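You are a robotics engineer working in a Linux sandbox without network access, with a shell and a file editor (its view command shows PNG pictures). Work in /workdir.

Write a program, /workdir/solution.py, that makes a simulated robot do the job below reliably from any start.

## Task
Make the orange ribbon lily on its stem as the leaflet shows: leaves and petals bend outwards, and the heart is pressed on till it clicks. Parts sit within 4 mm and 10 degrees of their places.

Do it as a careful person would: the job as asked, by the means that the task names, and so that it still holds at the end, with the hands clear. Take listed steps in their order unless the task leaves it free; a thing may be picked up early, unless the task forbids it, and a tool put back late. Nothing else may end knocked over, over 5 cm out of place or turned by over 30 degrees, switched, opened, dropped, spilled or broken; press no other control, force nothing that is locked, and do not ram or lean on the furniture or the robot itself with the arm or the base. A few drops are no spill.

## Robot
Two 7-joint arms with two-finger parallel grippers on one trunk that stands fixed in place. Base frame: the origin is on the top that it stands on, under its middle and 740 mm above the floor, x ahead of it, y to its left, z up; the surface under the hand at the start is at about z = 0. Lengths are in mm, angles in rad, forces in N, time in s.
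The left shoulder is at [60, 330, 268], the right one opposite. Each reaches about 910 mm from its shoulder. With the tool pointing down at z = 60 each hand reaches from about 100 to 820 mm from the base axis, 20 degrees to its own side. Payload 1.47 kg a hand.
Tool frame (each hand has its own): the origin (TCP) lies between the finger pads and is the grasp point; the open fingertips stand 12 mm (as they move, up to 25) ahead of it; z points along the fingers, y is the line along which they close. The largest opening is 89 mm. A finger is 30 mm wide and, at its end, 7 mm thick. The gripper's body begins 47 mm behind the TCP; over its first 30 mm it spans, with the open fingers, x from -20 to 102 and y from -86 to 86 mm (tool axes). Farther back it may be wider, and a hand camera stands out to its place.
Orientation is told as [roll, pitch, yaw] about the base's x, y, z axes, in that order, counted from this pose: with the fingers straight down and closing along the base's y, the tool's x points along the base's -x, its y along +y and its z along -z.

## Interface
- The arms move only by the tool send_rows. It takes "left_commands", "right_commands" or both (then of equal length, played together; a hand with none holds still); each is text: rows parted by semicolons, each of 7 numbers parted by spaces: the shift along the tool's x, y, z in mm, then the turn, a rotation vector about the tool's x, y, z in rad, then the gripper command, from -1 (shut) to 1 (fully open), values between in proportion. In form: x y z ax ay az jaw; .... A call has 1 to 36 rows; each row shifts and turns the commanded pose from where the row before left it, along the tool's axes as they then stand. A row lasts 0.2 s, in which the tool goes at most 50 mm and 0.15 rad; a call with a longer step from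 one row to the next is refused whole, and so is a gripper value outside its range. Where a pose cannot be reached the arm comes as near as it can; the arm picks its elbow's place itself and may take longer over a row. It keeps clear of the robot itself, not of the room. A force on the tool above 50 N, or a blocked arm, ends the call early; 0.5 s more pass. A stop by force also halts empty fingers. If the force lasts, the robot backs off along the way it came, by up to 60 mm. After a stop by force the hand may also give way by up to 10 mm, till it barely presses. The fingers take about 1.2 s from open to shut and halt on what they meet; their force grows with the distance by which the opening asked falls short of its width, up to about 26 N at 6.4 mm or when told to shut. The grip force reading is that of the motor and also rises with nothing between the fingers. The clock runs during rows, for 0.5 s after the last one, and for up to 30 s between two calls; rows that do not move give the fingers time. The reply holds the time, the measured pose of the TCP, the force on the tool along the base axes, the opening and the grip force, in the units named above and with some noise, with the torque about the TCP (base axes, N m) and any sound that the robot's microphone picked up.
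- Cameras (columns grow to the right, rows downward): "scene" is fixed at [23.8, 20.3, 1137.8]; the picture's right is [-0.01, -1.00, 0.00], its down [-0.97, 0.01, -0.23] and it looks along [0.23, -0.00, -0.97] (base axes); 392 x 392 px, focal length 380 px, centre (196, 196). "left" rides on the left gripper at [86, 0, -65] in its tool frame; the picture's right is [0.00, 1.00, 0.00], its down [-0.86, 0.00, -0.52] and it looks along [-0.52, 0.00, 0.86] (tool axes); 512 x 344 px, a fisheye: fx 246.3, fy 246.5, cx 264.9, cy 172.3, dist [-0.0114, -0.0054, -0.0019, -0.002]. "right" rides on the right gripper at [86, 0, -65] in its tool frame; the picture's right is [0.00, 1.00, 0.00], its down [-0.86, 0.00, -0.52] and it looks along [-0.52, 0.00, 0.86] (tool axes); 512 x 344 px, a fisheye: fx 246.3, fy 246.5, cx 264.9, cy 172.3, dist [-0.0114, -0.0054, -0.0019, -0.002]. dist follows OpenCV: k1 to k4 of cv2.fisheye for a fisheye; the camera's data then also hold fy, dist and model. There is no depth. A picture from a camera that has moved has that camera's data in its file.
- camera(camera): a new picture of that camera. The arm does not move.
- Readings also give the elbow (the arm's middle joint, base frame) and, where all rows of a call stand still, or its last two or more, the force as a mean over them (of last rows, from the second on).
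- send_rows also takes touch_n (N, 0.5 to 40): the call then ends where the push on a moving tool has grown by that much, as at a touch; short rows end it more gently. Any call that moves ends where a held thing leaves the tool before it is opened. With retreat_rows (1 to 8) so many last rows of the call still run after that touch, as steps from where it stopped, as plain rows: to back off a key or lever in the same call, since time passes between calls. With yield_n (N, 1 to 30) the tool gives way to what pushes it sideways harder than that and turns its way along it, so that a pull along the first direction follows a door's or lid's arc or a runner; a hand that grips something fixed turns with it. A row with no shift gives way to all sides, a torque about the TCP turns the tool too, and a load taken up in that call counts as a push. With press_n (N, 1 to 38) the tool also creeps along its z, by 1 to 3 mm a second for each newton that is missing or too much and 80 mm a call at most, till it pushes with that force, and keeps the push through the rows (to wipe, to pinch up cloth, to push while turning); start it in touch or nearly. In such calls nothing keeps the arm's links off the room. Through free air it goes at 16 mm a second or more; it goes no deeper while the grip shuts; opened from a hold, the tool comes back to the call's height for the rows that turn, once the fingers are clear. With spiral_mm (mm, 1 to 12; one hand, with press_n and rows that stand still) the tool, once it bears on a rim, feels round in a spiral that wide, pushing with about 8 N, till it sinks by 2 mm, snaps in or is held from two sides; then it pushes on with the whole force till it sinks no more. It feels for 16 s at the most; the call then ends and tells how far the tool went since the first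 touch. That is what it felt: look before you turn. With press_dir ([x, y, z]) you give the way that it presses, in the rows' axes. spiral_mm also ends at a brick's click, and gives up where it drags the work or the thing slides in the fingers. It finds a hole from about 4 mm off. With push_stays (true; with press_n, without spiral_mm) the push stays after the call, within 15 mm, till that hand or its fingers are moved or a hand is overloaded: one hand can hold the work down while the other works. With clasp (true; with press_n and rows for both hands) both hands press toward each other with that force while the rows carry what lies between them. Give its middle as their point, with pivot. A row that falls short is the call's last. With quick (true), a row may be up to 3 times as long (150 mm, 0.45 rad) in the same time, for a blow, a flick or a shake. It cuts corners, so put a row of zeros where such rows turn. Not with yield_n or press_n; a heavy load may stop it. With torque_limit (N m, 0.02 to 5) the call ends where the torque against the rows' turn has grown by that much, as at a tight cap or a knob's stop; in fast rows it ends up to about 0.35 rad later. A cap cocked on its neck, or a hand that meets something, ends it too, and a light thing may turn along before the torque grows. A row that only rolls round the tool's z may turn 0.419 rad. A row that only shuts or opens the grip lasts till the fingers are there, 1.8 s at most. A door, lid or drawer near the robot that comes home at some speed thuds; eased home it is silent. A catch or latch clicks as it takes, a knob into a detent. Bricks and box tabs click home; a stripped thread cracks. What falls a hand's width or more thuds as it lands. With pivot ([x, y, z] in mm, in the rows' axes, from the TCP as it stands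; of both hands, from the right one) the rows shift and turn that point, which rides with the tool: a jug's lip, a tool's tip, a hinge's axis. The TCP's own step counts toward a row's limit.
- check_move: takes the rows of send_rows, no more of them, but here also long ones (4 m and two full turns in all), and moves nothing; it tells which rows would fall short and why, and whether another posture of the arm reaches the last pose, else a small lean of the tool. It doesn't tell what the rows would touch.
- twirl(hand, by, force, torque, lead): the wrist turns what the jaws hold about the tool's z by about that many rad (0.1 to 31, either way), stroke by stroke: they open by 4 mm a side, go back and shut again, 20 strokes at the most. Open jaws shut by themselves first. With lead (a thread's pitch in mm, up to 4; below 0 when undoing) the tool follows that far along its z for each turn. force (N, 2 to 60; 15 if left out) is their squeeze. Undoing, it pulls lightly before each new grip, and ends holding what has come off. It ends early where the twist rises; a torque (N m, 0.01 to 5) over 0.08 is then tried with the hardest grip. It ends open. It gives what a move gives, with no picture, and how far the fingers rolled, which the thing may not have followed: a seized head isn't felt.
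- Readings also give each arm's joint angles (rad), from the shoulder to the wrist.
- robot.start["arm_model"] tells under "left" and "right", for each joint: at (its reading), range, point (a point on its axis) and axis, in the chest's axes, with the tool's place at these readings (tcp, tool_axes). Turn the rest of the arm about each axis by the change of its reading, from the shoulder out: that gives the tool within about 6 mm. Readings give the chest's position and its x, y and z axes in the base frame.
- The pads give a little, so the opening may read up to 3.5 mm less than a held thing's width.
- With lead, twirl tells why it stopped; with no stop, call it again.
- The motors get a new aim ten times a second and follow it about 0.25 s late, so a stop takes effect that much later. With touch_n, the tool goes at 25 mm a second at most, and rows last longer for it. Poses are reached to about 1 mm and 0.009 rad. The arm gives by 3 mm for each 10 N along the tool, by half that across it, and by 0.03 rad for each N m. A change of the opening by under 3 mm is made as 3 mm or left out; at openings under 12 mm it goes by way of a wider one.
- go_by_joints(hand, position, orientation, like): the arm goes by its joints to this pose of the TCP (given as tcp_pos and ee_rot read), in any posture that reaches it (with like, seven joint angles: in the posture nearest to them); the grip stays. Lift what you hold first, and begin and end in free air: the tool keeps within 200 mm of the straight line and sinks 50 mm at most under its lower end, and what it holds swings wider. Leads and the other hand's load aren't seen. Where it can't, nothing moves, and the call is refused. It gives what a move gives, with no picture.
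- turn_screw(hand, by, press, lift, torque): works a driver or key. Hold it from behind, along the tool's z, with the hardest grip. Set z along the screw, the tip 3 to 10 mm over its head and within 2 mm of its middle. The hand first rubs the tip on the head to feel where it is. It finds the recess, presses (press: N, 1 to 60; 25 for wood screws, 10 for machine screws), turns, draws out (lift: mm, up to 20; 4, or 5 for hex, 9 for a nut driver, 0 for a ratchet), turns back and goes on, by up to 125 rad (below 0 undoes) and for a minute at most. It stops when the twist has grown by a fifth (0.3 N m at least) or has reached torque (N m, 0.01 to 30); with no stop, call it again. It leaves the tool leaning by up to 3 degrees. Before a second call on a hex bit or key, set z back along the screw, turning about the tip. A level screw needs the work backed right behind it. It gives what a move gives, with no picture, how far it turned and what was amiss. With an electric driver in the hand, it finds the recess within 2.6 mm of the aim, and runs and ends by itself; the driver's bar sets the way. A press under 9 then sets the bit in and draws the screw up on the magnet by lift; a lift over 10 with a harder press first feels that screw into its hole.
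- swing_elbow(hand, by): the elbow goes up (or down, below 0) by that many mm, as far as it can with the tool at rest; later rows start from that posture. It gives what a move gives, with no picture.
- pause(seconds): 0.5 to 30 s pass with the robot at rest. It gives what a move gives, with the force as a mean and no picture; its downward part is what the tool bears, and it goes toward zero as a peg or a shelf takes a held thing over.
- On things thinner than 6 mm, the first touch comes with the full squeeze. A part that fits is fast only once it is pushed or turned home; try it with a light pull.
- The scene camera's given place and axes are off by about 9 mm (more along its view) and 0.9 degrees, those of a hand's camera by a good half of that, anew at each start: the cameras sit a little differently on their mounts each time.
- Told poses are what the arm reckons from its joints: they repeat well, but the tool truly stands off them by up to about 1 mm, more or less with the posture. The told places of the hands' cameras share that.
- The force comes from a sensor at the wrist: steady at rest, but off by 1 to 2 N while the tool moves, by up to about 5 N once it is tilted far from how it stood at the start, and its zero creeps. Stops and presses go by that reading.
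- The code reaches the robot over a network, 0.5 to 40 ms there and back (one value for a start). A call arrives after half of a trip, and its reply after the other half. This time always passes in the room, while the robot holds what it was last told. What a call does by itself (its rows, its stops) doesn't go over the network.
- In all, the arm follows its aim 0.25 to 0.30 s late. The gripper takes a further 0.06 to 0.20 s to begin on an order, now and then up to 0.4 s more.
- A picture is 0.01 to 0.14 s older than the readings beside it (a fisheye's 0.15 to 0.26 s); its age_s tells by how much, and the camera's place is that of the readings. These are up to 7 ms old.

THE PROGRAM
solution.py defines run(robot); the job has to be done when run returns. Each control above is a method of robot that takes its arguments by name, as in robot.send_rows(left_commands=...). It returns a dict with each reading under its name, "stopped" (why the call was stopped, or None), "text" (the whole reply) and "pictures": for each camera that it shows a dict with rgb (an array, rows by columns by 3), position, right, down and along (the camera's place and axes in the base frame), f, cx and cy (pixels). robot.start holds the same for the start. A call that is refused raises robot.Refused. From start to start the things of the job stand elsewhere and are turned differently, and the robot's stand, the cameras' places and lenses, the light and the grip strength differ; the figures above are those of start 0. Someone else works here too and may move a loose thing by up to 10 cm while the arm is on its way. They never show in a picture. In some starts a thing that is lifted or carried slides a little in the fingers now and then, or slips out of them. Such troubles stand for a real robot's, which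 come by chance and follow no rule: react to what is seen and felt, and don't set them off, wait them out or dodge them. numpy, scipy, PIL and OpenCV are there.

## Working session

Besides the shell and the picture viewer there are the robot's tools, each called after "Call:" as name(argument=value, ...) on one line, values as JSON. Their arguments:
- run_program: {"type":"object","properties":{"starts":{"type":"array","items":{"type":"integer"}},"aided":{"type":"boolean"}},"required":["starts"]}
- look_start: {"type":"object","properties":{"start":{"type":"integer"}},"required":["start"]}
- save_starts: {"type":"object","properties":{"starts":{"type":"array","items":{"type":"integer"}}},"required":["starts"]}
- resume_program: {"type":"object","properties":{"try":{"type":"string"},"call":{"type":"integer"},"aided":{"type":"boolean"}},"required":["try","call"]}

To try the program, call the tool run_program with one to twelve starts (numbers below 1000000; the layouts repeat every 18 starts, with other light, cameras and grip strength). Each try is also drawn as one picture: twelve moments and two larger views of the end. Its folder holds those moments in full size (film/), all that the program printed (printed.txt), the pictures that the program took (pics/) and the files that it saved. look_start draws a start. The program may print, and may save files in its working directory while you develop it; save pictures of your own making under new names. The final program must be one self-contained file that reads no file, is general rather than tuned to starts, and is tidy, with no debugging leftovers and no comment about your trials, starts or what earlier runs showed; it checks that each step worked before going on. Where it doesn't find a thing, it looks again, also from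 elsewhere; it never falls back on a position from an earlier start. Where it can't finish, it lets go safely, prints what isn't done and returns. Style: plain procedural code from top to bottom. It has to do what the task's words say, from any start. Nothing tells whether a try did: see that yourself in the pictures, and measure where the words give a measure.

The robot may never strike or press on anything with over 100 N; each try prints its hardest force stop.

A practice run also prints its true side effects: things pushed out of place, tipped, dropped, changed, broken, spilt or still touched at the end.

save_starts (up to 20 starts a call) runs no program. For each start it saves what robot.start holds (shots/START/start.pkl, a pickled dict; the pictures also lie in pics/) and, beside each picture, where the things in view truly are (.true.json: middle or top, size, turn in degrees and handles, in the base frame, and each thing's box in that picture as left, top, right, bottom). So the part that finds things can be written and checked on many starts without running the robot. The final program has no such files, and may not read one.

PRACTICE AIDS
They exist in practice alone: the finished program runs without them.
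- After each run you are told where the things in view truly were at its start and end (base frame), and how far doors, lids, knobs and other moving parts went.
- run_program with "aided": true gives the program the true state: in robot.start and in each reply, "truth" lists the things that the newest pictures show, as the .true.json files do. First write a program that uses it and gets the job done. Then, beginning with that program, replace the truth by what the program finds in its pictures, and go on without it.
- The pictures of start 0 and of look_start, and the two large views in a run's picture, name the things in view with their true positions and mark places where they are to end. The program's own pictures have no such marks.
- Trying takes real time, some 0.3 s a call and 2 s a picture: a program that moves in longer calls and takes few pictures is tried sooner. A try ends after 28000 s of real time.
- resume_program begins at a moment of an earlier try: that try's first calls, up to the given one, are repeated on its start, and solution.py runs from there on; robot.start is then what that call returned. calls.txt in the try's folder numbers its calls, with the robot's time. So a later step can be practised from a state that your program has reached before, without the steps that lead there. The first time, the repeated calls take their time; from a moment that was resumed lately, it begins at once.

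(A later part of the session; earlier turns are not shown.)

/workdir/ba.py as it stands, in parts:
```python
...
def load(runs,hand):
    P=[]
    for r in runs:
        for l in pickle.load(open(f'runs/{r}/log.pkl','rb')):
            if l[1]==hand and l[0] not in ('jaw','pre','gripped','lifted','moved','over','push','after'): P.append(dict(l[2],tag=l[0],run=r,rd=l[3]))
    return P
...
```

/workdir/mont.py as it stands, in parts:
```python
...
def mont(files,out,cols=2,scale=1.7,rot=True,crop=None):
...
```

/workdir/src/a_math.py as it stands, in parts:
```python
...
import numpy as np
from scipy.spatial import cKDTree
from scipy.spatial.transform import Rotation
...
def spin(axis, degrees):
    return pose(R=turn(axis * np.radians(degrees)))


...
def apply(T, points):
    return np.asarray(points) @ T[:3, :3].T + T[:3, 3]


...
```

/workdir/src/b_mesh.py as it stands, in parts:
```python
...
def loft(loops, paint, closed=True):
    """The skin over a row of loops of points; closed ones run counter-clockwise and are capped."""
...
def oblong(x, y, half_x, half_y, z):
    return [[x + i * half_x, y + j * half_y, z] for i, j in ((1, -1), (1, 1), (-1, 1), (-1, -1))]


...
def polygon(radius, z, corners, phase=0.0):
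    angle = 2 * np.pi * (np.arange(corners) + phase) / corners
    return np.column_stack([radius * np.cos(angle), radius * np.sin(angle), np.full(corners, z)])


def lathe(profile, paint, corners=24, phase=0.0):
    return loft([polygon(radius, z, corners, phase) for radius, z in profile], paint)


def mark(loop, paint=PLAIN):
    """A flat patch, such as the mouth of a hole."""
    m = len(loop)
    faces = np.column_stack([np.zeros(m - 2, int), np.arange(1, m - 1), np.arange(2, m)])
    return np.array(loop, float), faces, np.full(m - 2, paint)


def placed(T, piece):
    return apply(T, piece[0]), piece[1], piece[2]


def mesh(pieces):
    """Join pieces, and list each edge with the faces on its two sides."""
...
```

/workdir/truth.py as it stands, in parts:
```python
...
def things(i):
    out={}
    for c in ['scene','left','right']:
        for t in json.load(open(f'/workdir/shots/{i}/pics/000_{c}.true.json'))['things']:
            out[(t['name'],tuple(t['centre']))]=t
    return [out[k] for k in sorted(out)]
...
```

```bash
cd /workdir; cat off.py shp.py ba.py truth.py mont.py; ls runs; ls runs/008_start1; python -c "
import pickle
for f in ('par3.pkl','par_pot.pkl','par_rest.pkl'): print(pickle.load(open(f,'rb')))"
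```

```text
# offline helpers: calibrated views and shape fitting
exec(open('/workdir/src/a_math.py').read()+open('/workdir/src/b_mesh.py').read()+open('/workdir/src/d_vision.py').read())
import pickle
CAM=frame([86,0,-65],[-.5176,0,.8556],Y)
def orth(M):
    u,s,v=np.linalg.svd(M); return u@v
def mkview(p,cam=None):
    told=pose(p['position'],orth(np.array([p['right'],p['down'],p['along']]).T))
    rgb=p['rgb'].astype(np.float32)
    return dict(rgb=rgb,paint=paints(rgb),told=told,camera=told if cam is None else cam,lens=np.r_[p['dist'][::-1],1],focal=np.array([p['f'],p['fy']]),centre=np.array([p['cx'],p['cy']]))
def baviews(run,hand):
    P,x=pickle.load(open(f'/workdir/ba_{run}_{hand}.pkl','rb')); out=[]
    for p in P:
        v=mkview(p,pose(p['t'],p['R'])); v.update(tag=p['tag'],rd=p['rd'],hand=hand,run=run,mount=pose(x[3:6],turn(x[:3]/200))); out.append(v)
    return out
def draw(view,things,size=70,scale=5,centre=None,cover=np.zeros((0,3,3)),gamma=1):
    c=project(view,apply(things[0][1],things[0][0]['middle'])) if centre is None else np.array(centre)
    M=np.array([[1/scale,0,c[0]-size],[0,1/scale,c[1]-size]])
    im=cv2.warpAffine(255*(view['rgb']/255)**gamma,M,(int(2*size*scale),)*2,flags=cv2.INTER_CUBIC|cv2.WARP_INVERSE_MAP).clip(0,255).astype(np.uint8)[:,:,::-1].copy()
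    for sh,T in things:
        pts,n,pa=outline(sh,T,view,cover,1.5); uv=(project(view,apply(T,pts))-c+size)*scale
        for u,k in zip(uv,pa): cv2.circle(im,tuple(np.round(u*8).astype(int)),6,(255,255,0) if k else (0,255,255),-1,cv2.LINE_AA,3)
    return im
def sheet(ims,out,cols):
    ims=list(ims)
    while len(ims)%cols: ims.append(ims[0]*0)
    cv2.imwrite(out,np.vstack([np.hstack(ims[i:i+cols]) for i in range(0,len(ims),cols)]))
def shapefit(build,par,free,groups,reaches,shift=0.3,prior={},cover=None,dof=np.ones(6),verbose=True,bias=True):
    """groups: list of [T,[views]]; fits shape params, poses, per-view shifts and an edge bias"""
    par=dict(par); ns=len(free); nv=sum(len(g[1]) for g in groups); N=ns+6*len(groups)+2*nv+1; x0={k:par[k] for k in free}
    for g in groups:
        for v in g[1]: v.setdefault('sh',{}).setdefault(id(g),np.zeros(2))
    b=0
    for reach in reaches:
        pcs=build(par); sh=mesh(pcs); dV=[(np.vstack([q[0] for q in build({**par,k:par[k]+1e-3})])-sh['V'])/1e-3 for k in free]
        H=np.zeros((N,N)); G=np.zeros(N); iv=0; E=[]
        for gi,g in enumerate(groups):
            T=g[0]; c=apply(T,sh['middle'])
            for v in g[1]:
                pts,n,pa=outline(sh,T,v,cover(v) if cover else np.zeros((0,3,3)),1.5); o=ns+6*len(groups)+2*iv; iv+=1; s=v['sh'][id(g)]
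                H[o,o]+=1/shift**2;H[o+1,o+1]+=1/shift**2; G[o:o+2]-=s/shift**2
                if len(pts)<5: continue
                # shape derivative: find the edge that each point lies on
                A,B=sh['V'][sh['edges'][:,0]],sh['V'][sh['edges'][:,1]]; d=B-A
                t=np.clip(((pts[:,None]-A)*d).sum(2)/((d*d).sum(1)+1e-12),0,1); k=np.linalg.norm(pts[:,None]-A-t[...,None]*d,axis=2).argmin(1); t=t[np.arange(len(k)),k][:,None]
                W=apply(T,pts); uv=project(v,W); gr=np.stack([((project(v,W+.01*e)-uv)*n).sum(1)/.01 for e in np.eye(3)],1)
                off,w=find_edges(v,uv+s+n*(b*(pa>0))[:,None],n,pa,reach); sig=max(.35,reach/4); w=w/(1+(off/sig)**2)**2/sig**2
                J=np.zeros((len(pts),N)); gl=gr@T[:3,:3]
                for i,D in enumerate(dV): J[:,i]=((D[sh['edges'][k,0]]*(1-t)+D[sh['edges'][k,1]]*t)*gl).sum(1)
                J[:,ns+6*gi:ns+6*gi+6]=np.c_[np.cross(W-c,gr),gr]*dof; J[:,o:o+2]=n; J[:,-1]=(pa>0)*bias
                H+=J.T@(J*w[:,None]); G+=J.T@(w*off); E.append(off[w>0])
            i=np.arange(6)+ns+6*gi; H[i,i]+=[30,30,30,.03,.03,.03]
        for i,k in enumerate(free):
            sd=prior.get(k,3.); H[i,i]+=1/sd**2+.1; G[i]+=(x0[k]-par[k])/sd**2
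        H[-1,-1]+=10 if reach<=2 else 1e6
        dx=np.linalg.solve(H,G); b+=dx[-1]; iv=0
        for i,k in enumerate(free): par[k]+=dx[i]
        for gi,g in enumerate(groups):
            d=dx[ns+6*gi:ns+6*gi+6]; c=apply(g[0],sh['middle']); g[0]=pose(c+d[3:],turn(d[:3]))@pose(-c)@g[0]
            for v in g[1]: o=ns+6*len(groups)+2*iv; iv+=1; v['sh'][id(g)]=v['sh'][id(g)]+dx[o:o+2]
    E=np.concatenate(E); sd=np.sqrt(np.diag(np.linalg.inv(H)))
    if verbose: print('med',np.median(abs(E)).round(3),'bias',round(b,3),' '.join(f'{k}={par[k]:.3f}({sd[i]:.2f})' for i,k in enumerate(free)))
    return par
from off import *
from scipy.interpolate import CubicSpline
def blade(p,paint=RED):
    s=(1-np.cos(np.linspace(0,np.pi,19)))/2*.5+.5*np.linspace(0,1,19)
    fine=np.linspace(0,1,201); a=np.radians(p['a0']+(p['a1']-p['a0'])*fine+4*p['a2']*fine*(1-fine))
    way=np.column_stack([np.sin(a),0*a,np.cos(a)]); sp=np.vstack([[0,0,0],np.cumsum((way[1:]+way[:-1])/2,0)/200*p['L']])+[p['x0'],0,p['z0']]
    c=np.array([np.interp(s,fine,k) for k in sp.T]).T; ang=np.interp(s,fine,a); n=np.column_stack([-np.cos(ang),0*ang,np.sin(ang)])
    w=CubicSpline([0,.1,.28,.5,.72,.9,1],[p['w%d'%i] for i in range(7)])(s)
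    v=np.linspace(-1,1,7)
    cup=p['cup']*w+p['cup2']*w*w/15
    loops=c[:,None]+w[:,None,None]*v[None,:,None]*Y+cup[:,None,None]*(abs(v)**p['m'])[None,:,None]*n[:,None]
    tab=box([-p['tx'],-p['ty'],0],[p['tx'],p['ty'],p['tz']],GREEN)
    collar=loft([polygon(1,z,12)*[k*p['cx'],k*p['cy'],1] for z,k in((p['tz'],1),(p['cz'],1),(p['cz']+p['ct'],.4))],paint)
    return [loft(loops,paint,False),tab,collar]
def lying(tip,foot,roll=0):
    pass
def at(sh,c,yaw,tilt):
    R=(spin(Z,yaw)@spin(Y,tilt))[:3,:3]; return pose(np.array(c)-R@sh['middle'],R)
def told(T,sh):
    R=T[:3,:3]; e=Rotation.from_matrix(R).as_euler('ZYX',degrees=True); W=apply(T,sh['V'])
    return f"c {apply(T,sh['middle']).round(2)} foot {T[:3,3].round(2)} ypr {e.round(2)} zmin {W[:,2].min():.2f}"
RACK=triangles_of([(mesh([box([0,-600,-5],[700,600,14])]),np.eye(4))])
NONE=np.zeros((0,3,3))
ALL=[v for r in('006_start0','006_start18') for h in HANDS for v in baviews(r,h)]
def tagged(tag,run,hand=None): return [v for v in ALL if v['tag']==tag and v['run']==run and hand in(None,v['hand'])]
RUNS=('006_start0','006_start18')
def pot(p):
    out=[lathe([(p['rb'],0),(p['rm'],p['zm']),(p['R'],p['zm']+.01),(p['R'],p['zt']),(p['ri'],p['zt']),(p['ri'],p['zs'])],CLAY,48),
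     lathe([(p['rs'],p['zs']),(p['rs'],p['zc0']),(p['rc'],p['zc1']),(p['rc'],p['zc'])],PLAIN,16),
     lathe([(p['rh'],p['zc']),(p['rh'],p['zh'])],PLAIN,6,p['ph']),lathe([(p['rq'],p['zh']),(p['rq'],p['zq'])],PLAIN,4,p['pq']),lathe([(p['rp'],p['zq']),(p['rp'],p['zp']-1),(p['rp']-.8,p['zp'])],PLAIN,12)]
    for a,r,z0,z,k in((0,p['r1'],p['zs'],p['z1'],'1'),(180,p['r1'],p['zs'],p['z1'],'1'),(90,p['r2'],p['z20'],p['z2'],'2'),(270,p['r2'],p['z21'],p['z3'],'2')):
        out+=[placed(spin(Z,a),box([r-p['bx'+k],-p['by'+k],z0],[r+p['bx'+k],p['by'+k],z])),placed(spin(Z,a),mark(oblong(r,0,p['sx'],p['sy'],z+.05)))]
    return out
def ring(p):
    n=p['n']; out=[lathe([(p['R'],0),(p['R'],p['h'])],GREEN,36),mark(polygon(p['rh'],p['h']+.05,n,.5 if n==6 else 0))]
    return out+[placed(spin(Z,360/n*k),mark(oblong(p['r'],0,p['sx'],p['sy'],p['h']+.05))) for k in range(n)]
def heart(p):
    return [lathe([(p['rt'],0),(p['rt'],p['z0']+1)],GREEN,16),lathe([(p['r0'],p['z0']),(p['r1'],p['z0']+4),(p['r2'],p['z0']+10),(p['r3'],p['z0']+16),(p['r4'],p['z1']-2),(p['r5'],p['z1'])],RED,16)]
from geo import *
import sys,scipy.sparse as sp
from scipy.optimize import least_squares
def load(runs,hand):
    P=[]
    for r in runs:
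        for l in pickle.load(open(f'runs/{r}/log.pkl','rb')):
            if l[1]==hand and l[0] not in ('jaw','pre','gripped','lifted','moved','over','push','after'): P.append(dict(l[2],tag=l[0],run=r,rd=l[3]))
    return P
def planematch(P):
    # rectify onto z=0 / z=14 and match patches
    tracks=[]
    sift=cv2.SIFT_create(contrastThreshold=0.012,enable_precise_upscale=True)
    K=[];
    for p in P:
        g=cv2.cvtColor(p['rgb'],cv2.COLOR_RGB2GRAY)
        m=(cv2.GaussianBlur(p['rgb'].max(2),(0,0),1.5)>62).astype(np.uint8); m=cv2.erode(cv2.morphologyEx(m,cv2.MORPH_CLOSE,np.ones((13,13))),np.ones((13,13)))
        k,d=sift.detectAndCompute(g,m); keep=[i for i,a in enumerate(k) if a.size<7]
        uv=np.array([k[i].pt for i in keep]); d=d[keep]; d=np.sqrt(d/d.sum(1,keepdims=True))
        R,t=told(p); K.append((uv,d,ray(p,uv)@R.T,t))
    M=[]
    for i in range(len(P)):
        for j in range(i):
            a,b=K[i],K[j]; base=b[3]-a[3]
            if np.linalg.norm(base)<15: continue
            s=a[1]@b[1].T; n=np.cross(base,a[2]); n/=np.linalg.norm(n,axis=1,keepdims=True)
            s[np.abs(n@b[2].T)>0.06]=0
            o=np.argsort(-s,1)[:,:2]; r=np.arange(len(s)); d1=np.sqrt(2-2*s[r,o[:,0]].clip(0,1)); d2=np.sqrt(2-2*s[r,o[:,1]].clip(0,1))
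            ok=(d1<.6*d2)&(d1<.33)&(s.argmax(0)[o[:,0]]==r)
            for q in np.where(ok)[0]: M.append((i,j,*a[0][q],*b[0][o[q,0]]))
    return np.array(M)
def solve(P,M,sp_=0.5,sr=0.001,intr=False):
    I=M[:,0].astype(int);J=M[:,1].astype(int); n=len(P)
    Rs=np.array([told(p)[0] for p in P]); ts=np.array([told(p)[1] for p in P])
    def cams(x):
        e=x[10:].reshape(n,6)
        R=Rs@rv(x[:3]/200); t=ts+Rs@x[3:6]
        return Rot.from_rotvec(e[:,:3]*sr).as_matrix()@R, t+e[:,3:]*sp_
    def res(x,full=False):
        p=dict(P[0])
        if intr: p['f']+=x[6];p['fy']+=x[6];p['cx']+=x[7];p['cy']+=x[8]
        R,t=cams(x); a=np.einsum('nij,nj->ni',R[I],ray(p,M[:,2:4])); b=np.einsum('nij,nj->ni',R[J],ray(p,M[:,4:6])); B=t[J]-t[I]
        e=np.einsum('ni,ni->n',np.cross(B,a),b)/np.sqrt((np.cross(B,a)**2).sum(1)+(np.cross(B,b)**2).sum(1))*246
        return e
    x=np.zeros(10+6*n)
    for sig in (4,2,1,.5,.4,.3,.3,.3):
        e=res(x); Jm=np.array([(res(x+1e-4*d)-e)/1e-4 for d in np.eye(len(x))]).T
        w=1/(1+(e/sig)**2)**2/sig**2/2; pr=np.r_[[1e-3]*6,[1e-2]*4,np.ones(6*n)]
        H=Jm.T@(Jm*w[:,None])+np.diag(pr); x-=np.linalg.solve(H,Jm.T@(w*e)+pr*x)
    e=res(x); sd=np.sqrt(np.diag(np.linalg.inv(H)))
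    print('n',len(M),'med',np.median(abs(e)).round(3),'rot',(x[:3]/200).round(4),'t',x[3:6].round(2),'intr',x[6:9].round(2),'sd',sd[:9].round(2))
    return x,cams(x)
if __name__=='__main__':
 for run in sys.argv[1:]:
  for hand in('left','right'):
    P=load([run],hand); M=planematch(P); print(run,hand,len(P),len(M),P[0]['f'],P[0]['cx'],P[0]['cy'],P[0]['dist'])
    solve(P,M,1e-3,1e-6); solve(P,M,intr=True); x,c=solve(P,M)
    print(np.std(x[10:].reshape(-1,6),0))
    for p,R,t in zip(P,*c): p['R']=R;p['t']=t
    pickle.dump((P,x),open(f'ba_{run}_{hand}.pkl','wb'))
import json,sys
def things(i):
    out={}
    for c in ['scene','left','right']:
        for t in json.load(open(f'/workdir/shots/{i}/pics/000_{c}.true.json'))['things']:
            out[(t['name'],tuple(t['centre']))]=t
    return [out[k] for k in sorted(out)]
if __name__=='__main__':
    for i in sys.argv[1:]:
        print('start',i)
        for t in things(i):
            print('  ',{k:v for k,v in t.items() if k not in('box','size')} if len(t)>7 else (t['name'],t['centre'],t['yaw'],t['tilt'],t['foot_top_z']))
import cv2,sys,numpy as np,glob
def mont(files,out,cols=2,scale=1.7,rot=True,crop=None):
    ims=[]
    for f in files:
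        im=cv2.imread(f) if isinstance(f,str) else f
        if crop: im=im[crop[1]:crop[3],crop[0]:crop[2]]
        if rot: im=im[::-1,::-1]
        im=cv2.resize(im,None,fx=scale,fy=scale,interpolation=cv2.INTER_CUBIC)
        if isinstance(f,str): cv2.putText(im,f.split('/')[-1][:-4],(4,16),0,.55,(0,255,255),1)
        ims.append(im)
    while len(ims)%cols: ims.append(ims[0]*0)
    cv2.imwrite(out,np.vstack([np.hstack(ims[i:i+cols]) for i in range(0,len(ims),cols)]))
002_start1
003_start0
004_start0
005_start0
006_start0
006_start18
007_start0
008_start1
008_start2
008_start3
008_start4
008_start5
008_start6
008_start7
008_start8
008_start9
009_start10
009_start11
009_start12
009_start13
009_start14
009_start15
009_start16
009_start17
calls.txt
film
film.png
log.pkl
pics
printed.txt
solution.py
{'long': {'L': np.float64(87.41832892300171), 'a0': np.float64(25.89932199473332), 'a1': np.float64(69.30193356666369), 'a2': 0, 'x0': 0, 'z0': 18.3, 'w0': np.float64(2.5850706099019707), 'w1': np.float64(7.924475341985317), 'w2': np.float64(12.153324348936788), 'w3': np.float64(13.193928281990459), 'w4': np.float64(9.961550014262993), 'w5': np.float64(4.559876867768281), 'w6': np.float64(0.5284385598719523), 'cup': 0.25, 'cup2': 0, 'm': 1.8, 'tx': 1.25, 'ty': 3.0, 'tz': 11, 'cx': 2.05, 'cy': 3.7, 'cz': 17.7, 'ct': 2.2}, 'short': {'L': np.float64(50.83627150944609), 'a0': np.float64(39.32262422959357), 'a1': np.float64(79.27987616934362), 'a2': 0, 'x0': 0, 'z0': 18.3, 'w0': np.float64(3.245413059705976), 'w1': np.float64(6.920911866956298), 'w2': np.float64(9.940432423581122), 'w3': np.float64(10.622491123351802), 'w4': np.float64(8.04426053786168), 'w5': np.float64(3.8288649237814534), 'w6': np.float64(0.6760733683865511), 'cup': 0.25, 'cup2': 0, 'm': 1.8, 'tx': 1.25, 'ty': 3.0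, 'tz': 11, 'cx': 2.05, 'cy': 3.7, 'cz': 17.7, 'ct': 2.2}, 'upr': {'L': np.float64(54.82948999376975), 'a0': np.float64(17.858885201146595), 'a1': np.float64(32.02979270691133), 'a2': 0, 'x0': 0, 'z0': 18.3, 'w0': np.float64(3.477529792817621), 'w1': np.float64(7.573880891135265), 'w2': np.float64(11.19839001032806), 'w3': np.float64(12.073777631596153), 'w4': np.float64(9.137186434629223), 'w5': np.float64(4.26060480991007), 'w6': np.float64(0.6540372809921342), 'cup': 0.25, 'cup2': 0, 'm': 1.8, 'tx': 1.25, 'ty': 3.0, 'tz': 11, 'cx': 2.05, 'cy': 3.7, 'cz': 17.7, 'ct': 2.2}, 'wide': {'L': np.float64(65.15708244096169), 'a0': np.float64(38.11586972238242), 'a1': np.float64(77.44285806033723), 'a2': 0, 'x0': 0, 'z0': 18.3, 'w0': np.float64(3.7691295147282378), 'w1': np.float64(9.037640808669263), 'w2': np.float64(13.904718065087533), 'w3': np.float64(15.14347986071705), 'w4': np.float64(11.423067671341327), 'w5': np.float64(5.266124527938151), 'w6': np.float64(0.5693305504512423), 'cup': 0.25, 'cup2': 0, 'm': 1.8, 'tx': 1.25, 'ty': 3.0, 'tz': 11, 'cx': 2.05, 'cy': 3.7, 'cz': 17.7, 'ct': 2.2}}
({'rb': np.float64(48.0), 'rm': np.float64(58.0), 'zm': np.float64(33.51126433516139), 'R': np.float64(61.611034212458286), 'zt': np.float64(44.1819704066125), 'ri': np.float64(56.743204722165935), 'rs': np.float64(2.6831186151270785), 'zs': np.float64(44.45707118793067), 'zc0': np.float64(126.33282197272874), 'zc1': 134, 'zc': np.float64(134.8376981577087), 'rc': np.float64(6.988592526108839), 'rh': np.float64(4.6503776215556165), 'zh': np.float64(146.50536173737243), 'ph': 0.5, 'rq': np.float64(3.679779542141894), 'zq': np.float64(160.6737404148419), 'pq': 0.5, 'rp': np.float64(1.9497012614905758), 'zp': np.float64(171.35804425622143), 'r1': np.float64(20.97067939293577), 'r2': np.float64(7.190390342865616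), 'z1': np.float64(53.73457894353476), 'z2': np.float64(85.4371635158071), 'z3': np.float64(85.46959330381922), 'z20': np.float64(72.82296379787923), 'z21': np.float64(72.64837111623896), 'bx1': np.float64(3.57329712773506), 'by1': np.float64(6.3480783047918266), 'bx2': np.float64(4.535293517280664), 'by2': np.float64(6.242551474291158), 'sx': np.float64(1.903875084854703), 'sy': np.float64(3.9278545591915726)}, [array([[ 2.05204348e-01,  9.78719141e-01,  1.39191259e-04,
         2.91897643e+02],
       [-9.78718010e-01,  2.05203890e-01,  1.55571070e-03,
         7.74887717e+01],
       [ 1.49404125e-03, -4.55467593e-04,  9.99998780e-01,
        -1.66983450e+00],
       [ 0.00000000e+00,  0.00000000e+00,  0.00000000e+00,
         1.00000000e+00]]), array([[ 2.07115212e-01,  9.78315267e-01, -1.58995020e-03,
         2.90918193e+02],
       [-9.78316559e-01,  2.07114935e-01, -3.38869423e-04,
         7.86250810e+01],
       [-2.21869845e-06,  1.62565962e-03,  9.99998679e-01,
         1.35258691e+00],
       [ 0.00000000e+00,  0.00000000e+00,  0.00000000e+00,
         1.00000000e+00]]), array([[ 2.04020648e-01,  9.78966576e-01,  1.35617778e-04,
         2.91682016e+02],
       [-9.78965501e-01,  2.04020214e-01,  1.51653372e-03,
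         7.71312090e+01],
       [ 1.45696706e-03, -4.42169319e-04,  9.99998841e-01,
        -1.29108531e+00],
       [ 0.00000000e+00,  0.00000000e+00,  0.00000000e+00,
         1.00000000e+00]]), array([[ 2.05440221e-01,  9.78669397e-01, -7.25641947e-04,
         2.91798966e+02],
       [-9.78667632e-01,  2.05441249e-01,  1.88643280e-03,
         7.66832548e+01],
       [ 1.99527084e-03,  3.22613115e-04,  9.99997957e-01,
         8.70939306e-01],
       [ 0.00000000e+00,  0.00000000e+00,  0.00000000e+00,
         1.00000000e+00]])])
{'large': {'n': 6, 'R': np.float64(22.618325479195423), 'h': np.float64(13.253472312095898), 'rh': np.float64(4.912898417550044), 'r': np.float64(17.74710842357673), 'sx': np.float64(1.6212171496768353), 'sy': np.float64(3.704233015508456)}, 'small': {'n': 4, 'R': np.float64(14.494020655584723), 'h': np.float64(9.667314436843226), 'rh': np.float64(4.04949667084541), 'r': np.float64(10.202682209212593), 'sx': np.float64(1.5933584512909904), 'sy': np.float64(3.772122666218961)}, 'heart': {'rt': np.float64(4.925393811813127), 'z0': np.float64(19.633995697683673), 'r0': np.float64(5.599463348885226), 'r1': np.float64(8.63764530770905), 'r2': np.float64(10.659567288424782), 'r3': np.float64(11.922115938687835), 'r4': np.float64(11.376300234056622), 'r5': np.float64(9.264375214977187), 'z1': np.float64(39.96881033091042)}}
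```

View /workdir/start0/pics/000_scene.png

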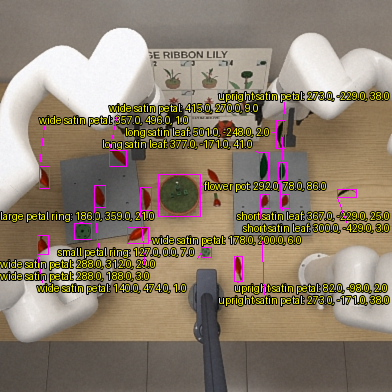

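```bash
cd /workdir; cat > t.py <<'E'
import pickle,cv2,numpy as np
from mont import mont
L=pickle.load(open('runs/008_start1/log.pkl','rb'))[0]
mont([l[2]['rgb'][:,:,::-1].copy() for l in L if l[1]=='right'],'v/s1.png',cols=3,scale=1.0)
E
python t.py; python - <<'E'
from truth import *
for i in range(18):
    T=things(i)
    print(i,' | '.join(f"{t['name'].split()[0][:3]}{t['name'].split()[-1][:1]} {t['centre'][0]:.0f},{t['centre'][1]:.0f},{t['centre'][2]:.0f}" for t in T if not(t['name'].split()[-1] in('petal','leaf') and t['centre'][2]>24 and t['tilt']<6)))
E
```

```text
0 flop 292,78,86 | larr 186,359,21 | lonl 501,-248,2 | shol 300,-429,3 | smar 127,0,7 | uprp 82,-98,2 | widp 140,474,1 | widp 178,200,6 | widp 288,188,3 | widp 357,496,1 | widp 415,270,9
1 flop 319,-30,86 | larr 348,138,21 | lonl 294,-159,2 | shol 382,-530,3 | smar 257,332,21 | uprp 200,-342,9 | widp 111,138,1 | widp 169,42,1 | widp 293,419,1 | widp 419,132,8 | widp 562,270,1
2 flop 341,96,86 | larr 339,542,7 | lonl 182,-164,2 | shol 388,-335,3 | smar 232,382,21 | uprp 464,-173,9 | widp 118,477,1 | widp 226,217,1 | widp 453,188,1 | widp 465,343,8 | widp 596,353,1
3 flop 376,28,86 | larr 424,488,14 | lonl 280,-390,2 | shol 487,-16,3 | smar 285,271,21 | uprp 191,-268,8 | widp 232,5,1 | widp 262,464,8 | widp 278,175,1 | widp 408,266,9 | widp 462,380,8
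4 flop 335,201,86 | larr 343,627,13 | lonl 154,-222,2 | shol 505,-74,3 | smar 215,348,7 | uprp 498,-41,9 | widp 106,626,1 | widp 237,408,9 | widp 354,713,1 | widp 439,317,1 | widp 481,556,8
5 flop 324,68,86 | larr 203,371,14 | lonl 512,-124,2 | shol 499,-61,4 | smar 423,474,21 | uprp 143,12,2 | widp 61,431,1 | widp 168,194,1 | widp 368,557,1 | widp 398,208,1 | widp 618,465,1
6 flop 335,-131,86 | larr 213,182,15 | lonl 493,-388,2 | shol 253,-495,3 | smar 153,26,7 | uprp 473,-167,2 | widp 171,273,1 | widp 302,20,1 | widp 474,360,1 | widp 479,193,8 | widp 609,200,1
7 flop 369,116,86 | larr 348,305,21 | lonl 191,-107,2 | shol 420,-301,1 | smar 246,248,7 | uprp 158,-253,2 | widp 170,240,1 | widp 184,462,1 | widp 318,514,8 | widp 382,234,1 | widp 462,511,8
8 flop 322,122,86 | larr 472,147,7 | lonl 250,12,2 | shol 426,-391,3 | smar 222,195,14 | uprp 498,-40,2 | widp 193,348,1 | widp 227,495,1 | widp 321,553,1 | widp 391,-1,1 | widp 505,447,3
9 flop 350,77,86 | larr 467,527,13 | lonl 509,-203,2 | shol 177,-173,3 | smar 195,307,7 | uprp 354,203,2 | widp 183,541,1 | widp 389,560,1 | widp 469,247,1 | widp 497,439,3
10 flop 360,23,86 | larr 392,458,7 | lonl 226,-181,13 | shol 384,-77,3 | smar 474,354,21 | uprp 262,-438,2 | widp 109,-101,1 | widp 119,192,1 | widp 163,458,1 | widp 240,144,1 | widp 585,354,1
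11 flop 316,151,86 | larr 219,410,18 | lonl 439,6,2 | shol 510,-275,3 | smar 188,275,7 | uprp 149,52,2 | widp 271,528,8 | widp 442,250,1 | widp 472,405,8 | widp 625,477,1
12 flop 317,91,86 | larr 239,325,21 | lonl 393,-303,2 | shol 506,-228,3 | smar 159,203,7 | uprp 441,1,2 | widp 158,491,1 | widp 181,260,1 | widp 324,217,1 | widp 452,221,1 | widp 462,546,1
13 flop 324,-83,86 | larr 337,86,7 | lonl 77,-138,2 | shol 512,-507,3 | smar 237,375,7 | uprp 353,-516,2 | widp 241,49,1 | widp 313,340,8 | widp 462,320,8 | widp 471,-15,1 | widp 572,187,1
14 flop 320,20,86 | larr 448,178,21 | lonl 197,-66,2 | shol 360,-448,3 | smar 251,436,7 | uprp 89,-202,2 | widp 172,200,1 | widp 201,103,1 | widp 201,337,1 | widp 289,147,8 | widp 362,457,1
15 flop 320,70,86 | larr 275,279,21 | lonl 484,-78,2 | shol 67,-55,3 | smar 209,471,7 | uprp 289,189,2 | widp 80,160,1 | widp 191,169,1 | widp 394,182,1 | widp 430,448,8 | widp 488,248,8
16 flop 330,62,86 | larr 165,471,14 | lonl 147,-195,2 | shol 288,-408,3 | smar 384,390,21 | uprp 92,-62,2 | widp 107,196,1 | widp 335,179,1 | widp 363,527,1 | widp 454,462,1 | widp 531,393,1
17 flop 345,52,86 | larr 465,428,13 | lonl 451,-119,2 | shol 366,-405,3 | smar 520,268,7 | uprp 181,-54,2 | widp 56,87,1 | widp 219,83,1 | widp 250,208,8 | widp 254,463,1 | widp 333,159,1
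```

View /workdir/v/s1.png

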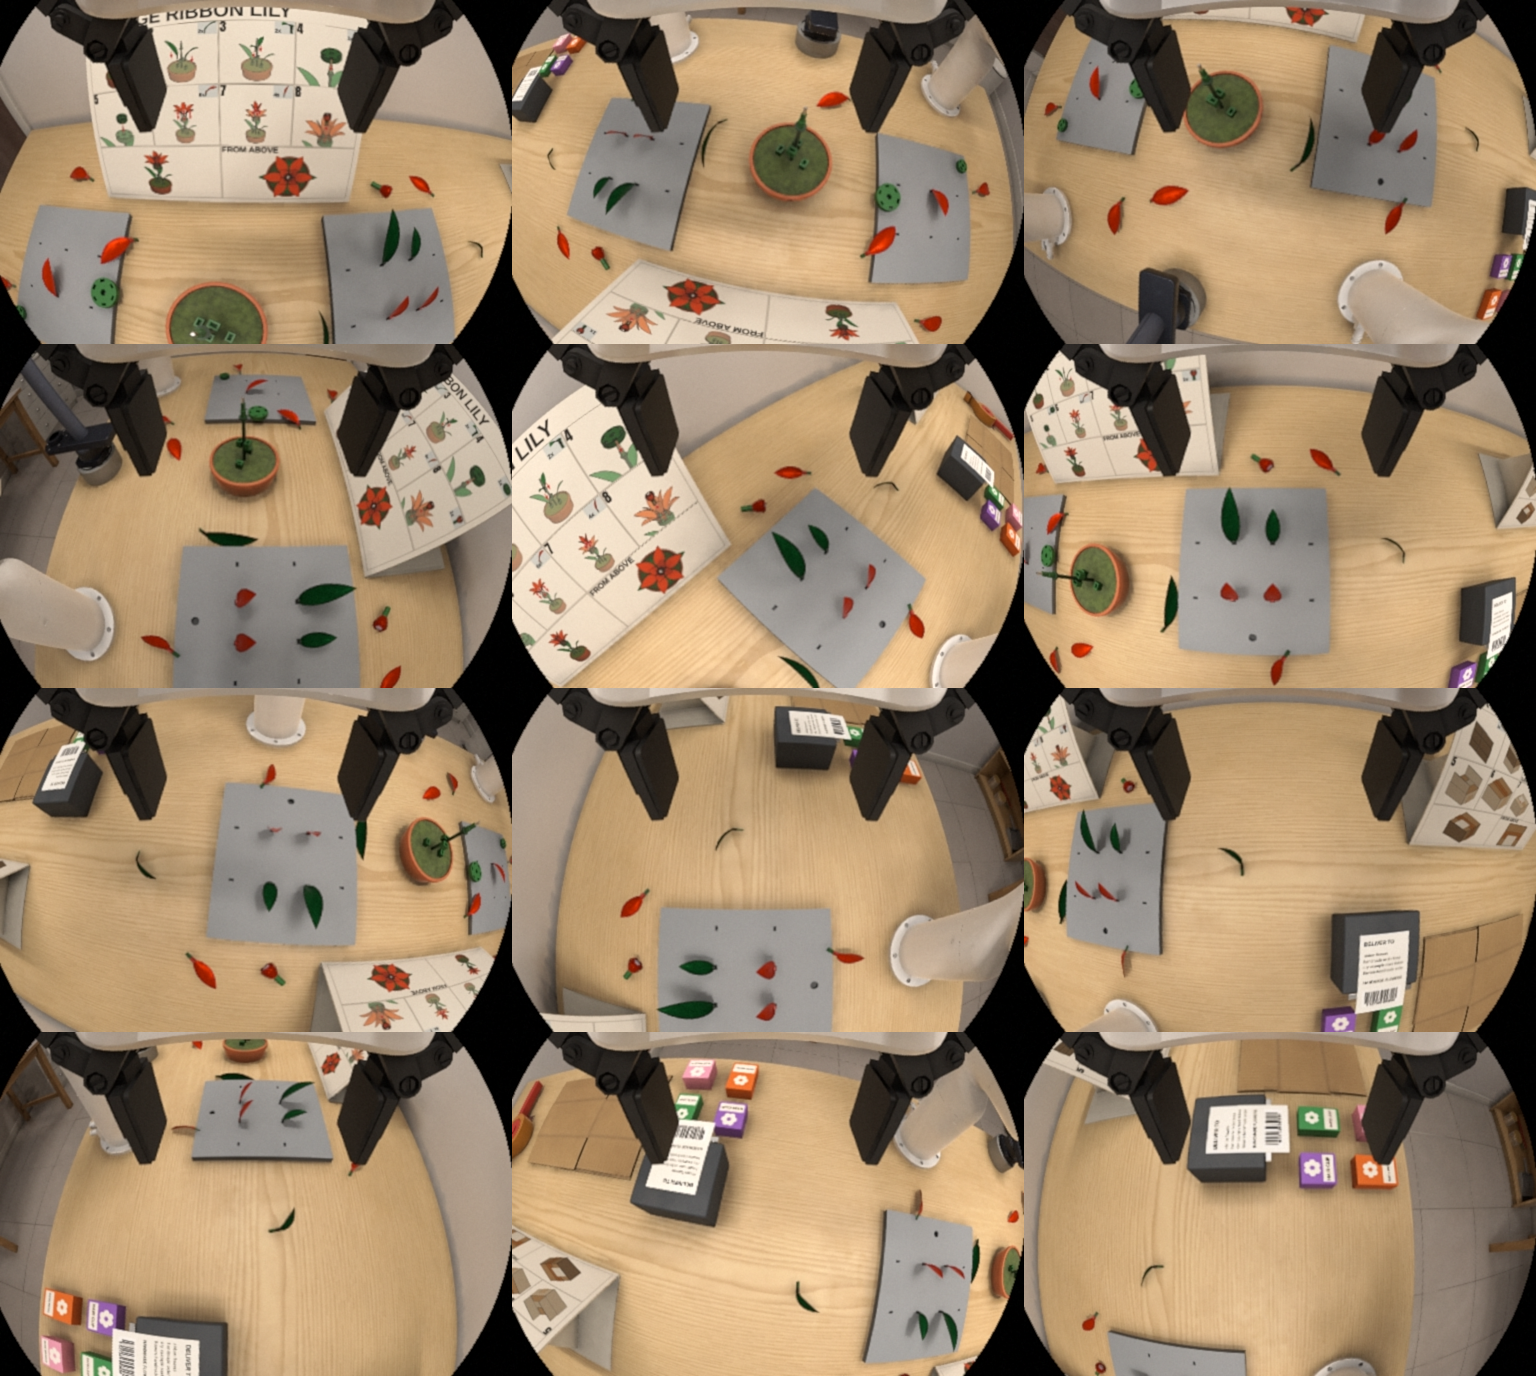

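```bash
cd /workdir; cat > src/c_shapes.py <<'E'


# ---------------------------------------------------------------- the shapes of the things

# Length, bend at the root and at the tip in degrees, and half widths at the stations along the midrib.
STATIONS = (0, 0.1, 0.28, 0.5, 0.72, 0.9, 1)
BLADES = {"long leaf": (87.4, 25.9, 69.3, (2.6, 7.9, 12.15, 13.2, 9.96, 4.56, 0.53)),
          "short leaf": (50.8, 39.3, 79.3, (3.25, 6.9, 9.94, 10.6, 8.04, 3.83, 0.68)),
          "wide petal": (65.2, 38.1, 77.4, (3.77, 9.04, 13.9, 15.14, 11.42, 5.27, 0.57)),
          "upright petal": (54.8, 17.9, 32.0, (3.5, 7.57, 11.2, 12.07, 9.14, 4.26, 0.65))}
# Radius, number of slots, their distance from the axis, and the radius of the hole's corners.
RINGS = {"large ring": (22.7, 6, 17.75, 4.9), "small ring": (14.5, 4, 10.2, 4.05)}
BUD = ((5.6, 19.6), (8.6, 23.6), (10.7, 29.6), (11.9, 35.6), (11.4, 38.0), (9.3, 40.0))
TAB, RING_HEIGHT, RACK_HEIGHT = 11.0, 13.0, 14.0
SHAPES = {}


def blade_point(kind, along, across):
    """Points of a blade (along: 0 to 1, across: -1 to 1); its tab stands on the origin and it bends towards x."""
    length, root, tip, widths = BLADES[kind]
    root, tip = np.radians([root, tip])
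    angle = root + (tip - root) * along
    radius = length / (tip - root)
    half = CubicSpline(STATIONS, widths)(along)
    cup = 0.25 * half * np.abs(across) ** 1.8
    x = radius * (np.cos(root) - np.cos(angle)) - cup * np.cos(angle)
    z = radius * (np.sin(angle) - np.sin(root)) + cup * np.sin(angle) + 18.3
    return np.stack(np.broadcast_arrays(x, half * across, z), -1)


def blade_pieces(kind):
    paint = GREEN if "leaf" in kind else RED
    along = (1 - np.cos(np.linspace(0, np.pi, 19))) / 4 + np.linspace(0, 0.5, 19)
    collar = [polygon(size, z, 12) * (2.05, 3.7, 1) for size, z in ((1, TAB), (1, 17.7), (0.4, 19.9))]
    return [loft(blade_point(kind, along[:, None], np.linspace(-1, 1, 7)), paint, False),
            loft(collar, paint), box((-1.25, -3, 0), (1.25, 3, TAB), GREEN)]


def ring_pieces(kind):
    radius, count, distance, hole = RINGS[kind]
    phase = 0.5 if count == 6 else 0
    top = RING_HEIGHT + 0.05
    pieces = [lathe([(radius - 2, 0), (radius, 3.3), (radius, RING_HEIGHT)], GREEN, 36),
              mark(polygon(hole, top, count, phase)), mark(polygon(hole, -0.05, count, phase)[::-1])]
    return pieces + [placed(spin(Z, 360 / count * k), mark(oblong(distance, 0, 1.6, 3.75, top))) for k in range(count)]


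def pot_pieces():
    pieces = [lathe([(48, 0), (58, 33.5), (61.6, 33.5), (61.6, 44.2), (56.7, 44.2), (56.7, 41)], CLAY, 48),
              lathe([(2.7, 41), (2.7, 126.3), (7, 134), (7, 134.8)], PLAIN, 16),
              lathe([(4.65, 134.8), (4.65, 147)], PLAIN, 6, 0.5), lathe([(3.68, 147), (3.68, 160.7)], PLAIN, 4, 0.5),
              lathe([(1.95, 160.7), (1.95, 170.4), (1.15, 171.4)], PLAIN, 12)]
    for angle in range(0, 360, 90):
        r, half, bottom, top = (7.2, 4.5, 72.7, 85.45) if angle % 180 else (21, 3.6, 41, 53.7)
        pieces += [placed(spin(Z, angle), piece) for piece in
                   (box((r - half, -6.3, bottom), (r + half, 6.3, top)), mark(oblong(r, 0, 1.9, 3.9, top + 0.05)))]
    return pieces


def surface_points(shape, spacing):
    """Points all over a mesh, about that far apart."""
    corners = shape["V"][shape["F"]]
    size = np.linalg.norm(corners - np.roll(corners, 1, 1), axis=2).max(1)
    counts = np.ceil(2 * size / spacing).astype(int)
    points = [shape["V"]]
    for count in np.unique(counts):
        shares = np.array([(i, j, count - i - j) for i in range(count + 1) for j in range(count + 1 - i)]) / count
        points.append((shares @ corners[counts == count]).reshape(-1, 3))
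    points = np.vstack(points)
    return points[np.unique(np.round(points / spacing), axis=0, return_index=True)[1]]


def build_shapes():
    pieces = {kind: blade_pieces(kind) for kind in BLADES}
    pieces.update({kind: ring_pieces(kind) for kind in RINGS})
    pieces["heart"] = [lathe([(4.9, 0), (4.9, 20.6)], GREEN, 16), lathe(BUD, RED, 16)]
    pieces["pot"] = pot_pieces()
    for kind in pieces:
        SHAPES[kind] = mesh(pieces[kind])
        SHAPES[kind]["points"] = surface_points(SHAPES[kind], 2.0)


def thing_at(kind, T):
    return dict(kind=kind, shape=SHAPES[kind], T=T)


def middle_of(thing):
    return apply(thing["T"], thing["shape"]["middle"])


def fingertip(opening):
    """How far the fingertips stand ahead of the TCP: they swing forward as they shut."""
    return np.sqrt(55 ** 2 - (opening / 2 - 9) ** 2) - 30


def gripper_boxes(opening):
    """Low and high corners of the boxes that make up a gripper, in its tool frame; the two fingers come first."""
    y, tip = opening / 2, fingertip(opening)
    finger = [((-16, y, tip - 38), (16, y + 7, tip)), ((-8, y, tip - 50), (8, y + 13, tip - 11)),
              ((-14, min(y, 10), tip - 75), (14, y + 24, tip - 36)), ((-8, 0, -70), (8, y + 47, tip - 52))]
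    boxes = []
    for low, high in finger:
        boxes += [(low, high), ((low[0], -high[1], low[2]), (high[0], -low[1], high[2]))]
    boxes += [((-22, -53, -80), (29, 53, -46)), ((-38, -53, -150), (38, 53, -70)), ((-59, -16, -117), (0, 16, -79)),
              ((70, -17, -97), (112, 17, -56)), ((0, -12, -150), (100, 12, -85)), ((-42, -56, -280), (42, 42, -150))]
    return np.array(boxes, float)
E
sed -i 's/^from scipy.spatial import cKDTree/from scipy import ndimage\nfrom scipy.interpolate import CubicSpline\nfrom scipy.spatial import cKDTree/' src/a_math.py
python - <<'E'
import pickle,numpy as np
L,am,ch=pickle.load(open('/workdir/runs/008_start1/log.pkl','rb'))
p=L[0][2]; print({k:(v if k!='rgb' else v.shape) for k,v in p.items()}); print(L[0][3])
s=pickle.load(open('/workdir/shots/1/start.pkl','rb')); print(s.keys())
E
cat x4.py | head -30; ls shots
```

```text
{'position': array([329.5,  69.4, 347.1]), 'right': array([-0.0032,  1.    ,  0.0042]), 'down': array([8.194e-01, 2.000e-04, 5.732e-01]), 'along': array([ 0.5731,  0.0053, -0.8194]), 'f': 246.3, 'cx': 264.9, 'cy': 172.3, 'fy': 246.5, 'dist': array([-0.0114, -0.0054, -0.0019, -0.002 ]), 'model': 'fisheye', 'age_s': 0.205, 'rgb': (344, 512, 3)}
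{'stopped': None, 'time_s': 11.2, 'left_tcp_pos': [419.9, 70.1, 290.1], 'left_ee_rot': [0.004, -0.068, 0.002], 'left_force': [0.1, -0.1, 0.1], 'left_mean force': [0.06, -0.07, 0.05], 'left_moment': [0.03, 0.02, -0.01], 'left_opening': 88.8, 'left_gripper_force': 0.0, 'left_joint angles': [0.48, -0.159, 0.155, 2.046, -0.019, 1.203, -2.499], 'left_elbow': [60.0, 321.0, 566.0], 'right_tcp_pos': [230.3, -520.2, 400.0], 'right_ee_rot': [0.0, -0.002, -0.702], 'right_force': [-0.1, -0.1, 0.0], 'right_mean force': [0.08, -0.02, -0.07], 'right_moment': [0.02, 0.0, 0.0], 'right_opening': 88.8, 'right_gripper_force': 0.2, 'right_joint angles': [-1.695, -0.846, 0.44, 2.126, 0.335, 1.798, 2.529], 'right_elbow': [105.1, -146.0, 498.0], "left joints allow a turn about the tool's z of": [0.524, -5.585], 'chest position': [0.1, 0.1, 267.9], 'chest axes': [[1.0, 0.0, 0.0], [0.0, 1.0, 0.0], [0.0, 0.0, 1.0]]}
dict_keys(['stopped', 'text', 'time_s', 'left_tcp_pos', 'left_ee_rot', 'left_force', 'left_moment', 'left_opening', 'left_gripper_force', 'left_joint angles', 'left_elbow', 'right_tcp_pos', 'right_ee_rot', 'right_force', 'right_moment', 'right_opening', 'right_gripper_force', 'right_joint angles', 'right_elbow', 'chest position', 'chest axes', 'pictures', 'arm_model'])
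def run(robot):
    init(robot)
    for h,sg in(('left',1),('right',-1)):
        o='right' if h=='left' else 'left'
        goto(o,pose([250,-sg*560,380],DOWN))
        views(h,'cal',[480,30,30],[(0,60,400),(0,80,330),(0,45,330),(-40,55,330),(-90,65,330),(-140,80,330),(40,55,330),(90,65,330),(140,80,330),(180,85,300)])
        views(h,'pot',[292,78,140],[(0,85,150),(0,50,150),(-60*sg,35,150),(-110*sg,50,150),(-110*sg,75,150),(60*sg,50,150),(170,55,160)])
        if h=='left':
            views(h,'wide',[288,312,32],[(9,100,150),(9,70,150),(9,45,155),(60,40,155),(99,20,165),(99,50,155),(140,40,160),(189,35,165),(189,65,150),(-81,25,165),(-81,60,150),(-30,60,150)])
            views(h,'lwide',[357,496,8],[(20,40,150),(20,80,140),(-60,30,150),(-60,65,140),(115,30,150),(115,65,140),(205,40,150),(205,70,140)])
            views(h,'lring',[186,359,25],[(180,80,140),(180,45,140),(-130,35,150),(-130,65,140)])
            views(h,'lupr',[348,-33,8],[(0,60,150),(0,85,145),(180,45,150),(90,40,160),(130,70,150)])
            views(h,'heart',[284,-36,8],[(0,40,150),(0,80,145),(180,45,150),(90,40,150),(90,65,150)])
        else:
            views(h,'upr',[273,-200,45],[(0,95,160),(0,65,165),(0,35,170),(-45,35,170),(-90,25,180),(-90,55,170),(90,25,180),(45,40,170)])
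            views(h,'leaf',[377,-195,45],[(0,100,165),(0,65,170),(-45,35,175),(-90,25,185),(-90,55,175),(90,25,185),(90,60,175),(135,40,175),(180,50,175),(-135,45,175)])
            views(h,'lshort',[300,-429,8],[(0,40,150),(0,80,145),(90,40,150),(90,70,140),(180,40,150),(-90,45,150)])
            views(h,'llong',[501,-248,8],[(0,45,160),(0,80,150),(90,35,160),(90,70,150),(180,50,160)])
            views(h,'sring',[127,0,10],[(180,85,140),(180,50,140),(130,40,140),(90,60,140)])
        goto(h,pose([300,sg*300,330],DOWN))
    done()
0
1
10
11
12
13
14
15
16
17
2
3
4
5
6
7
8
9
```

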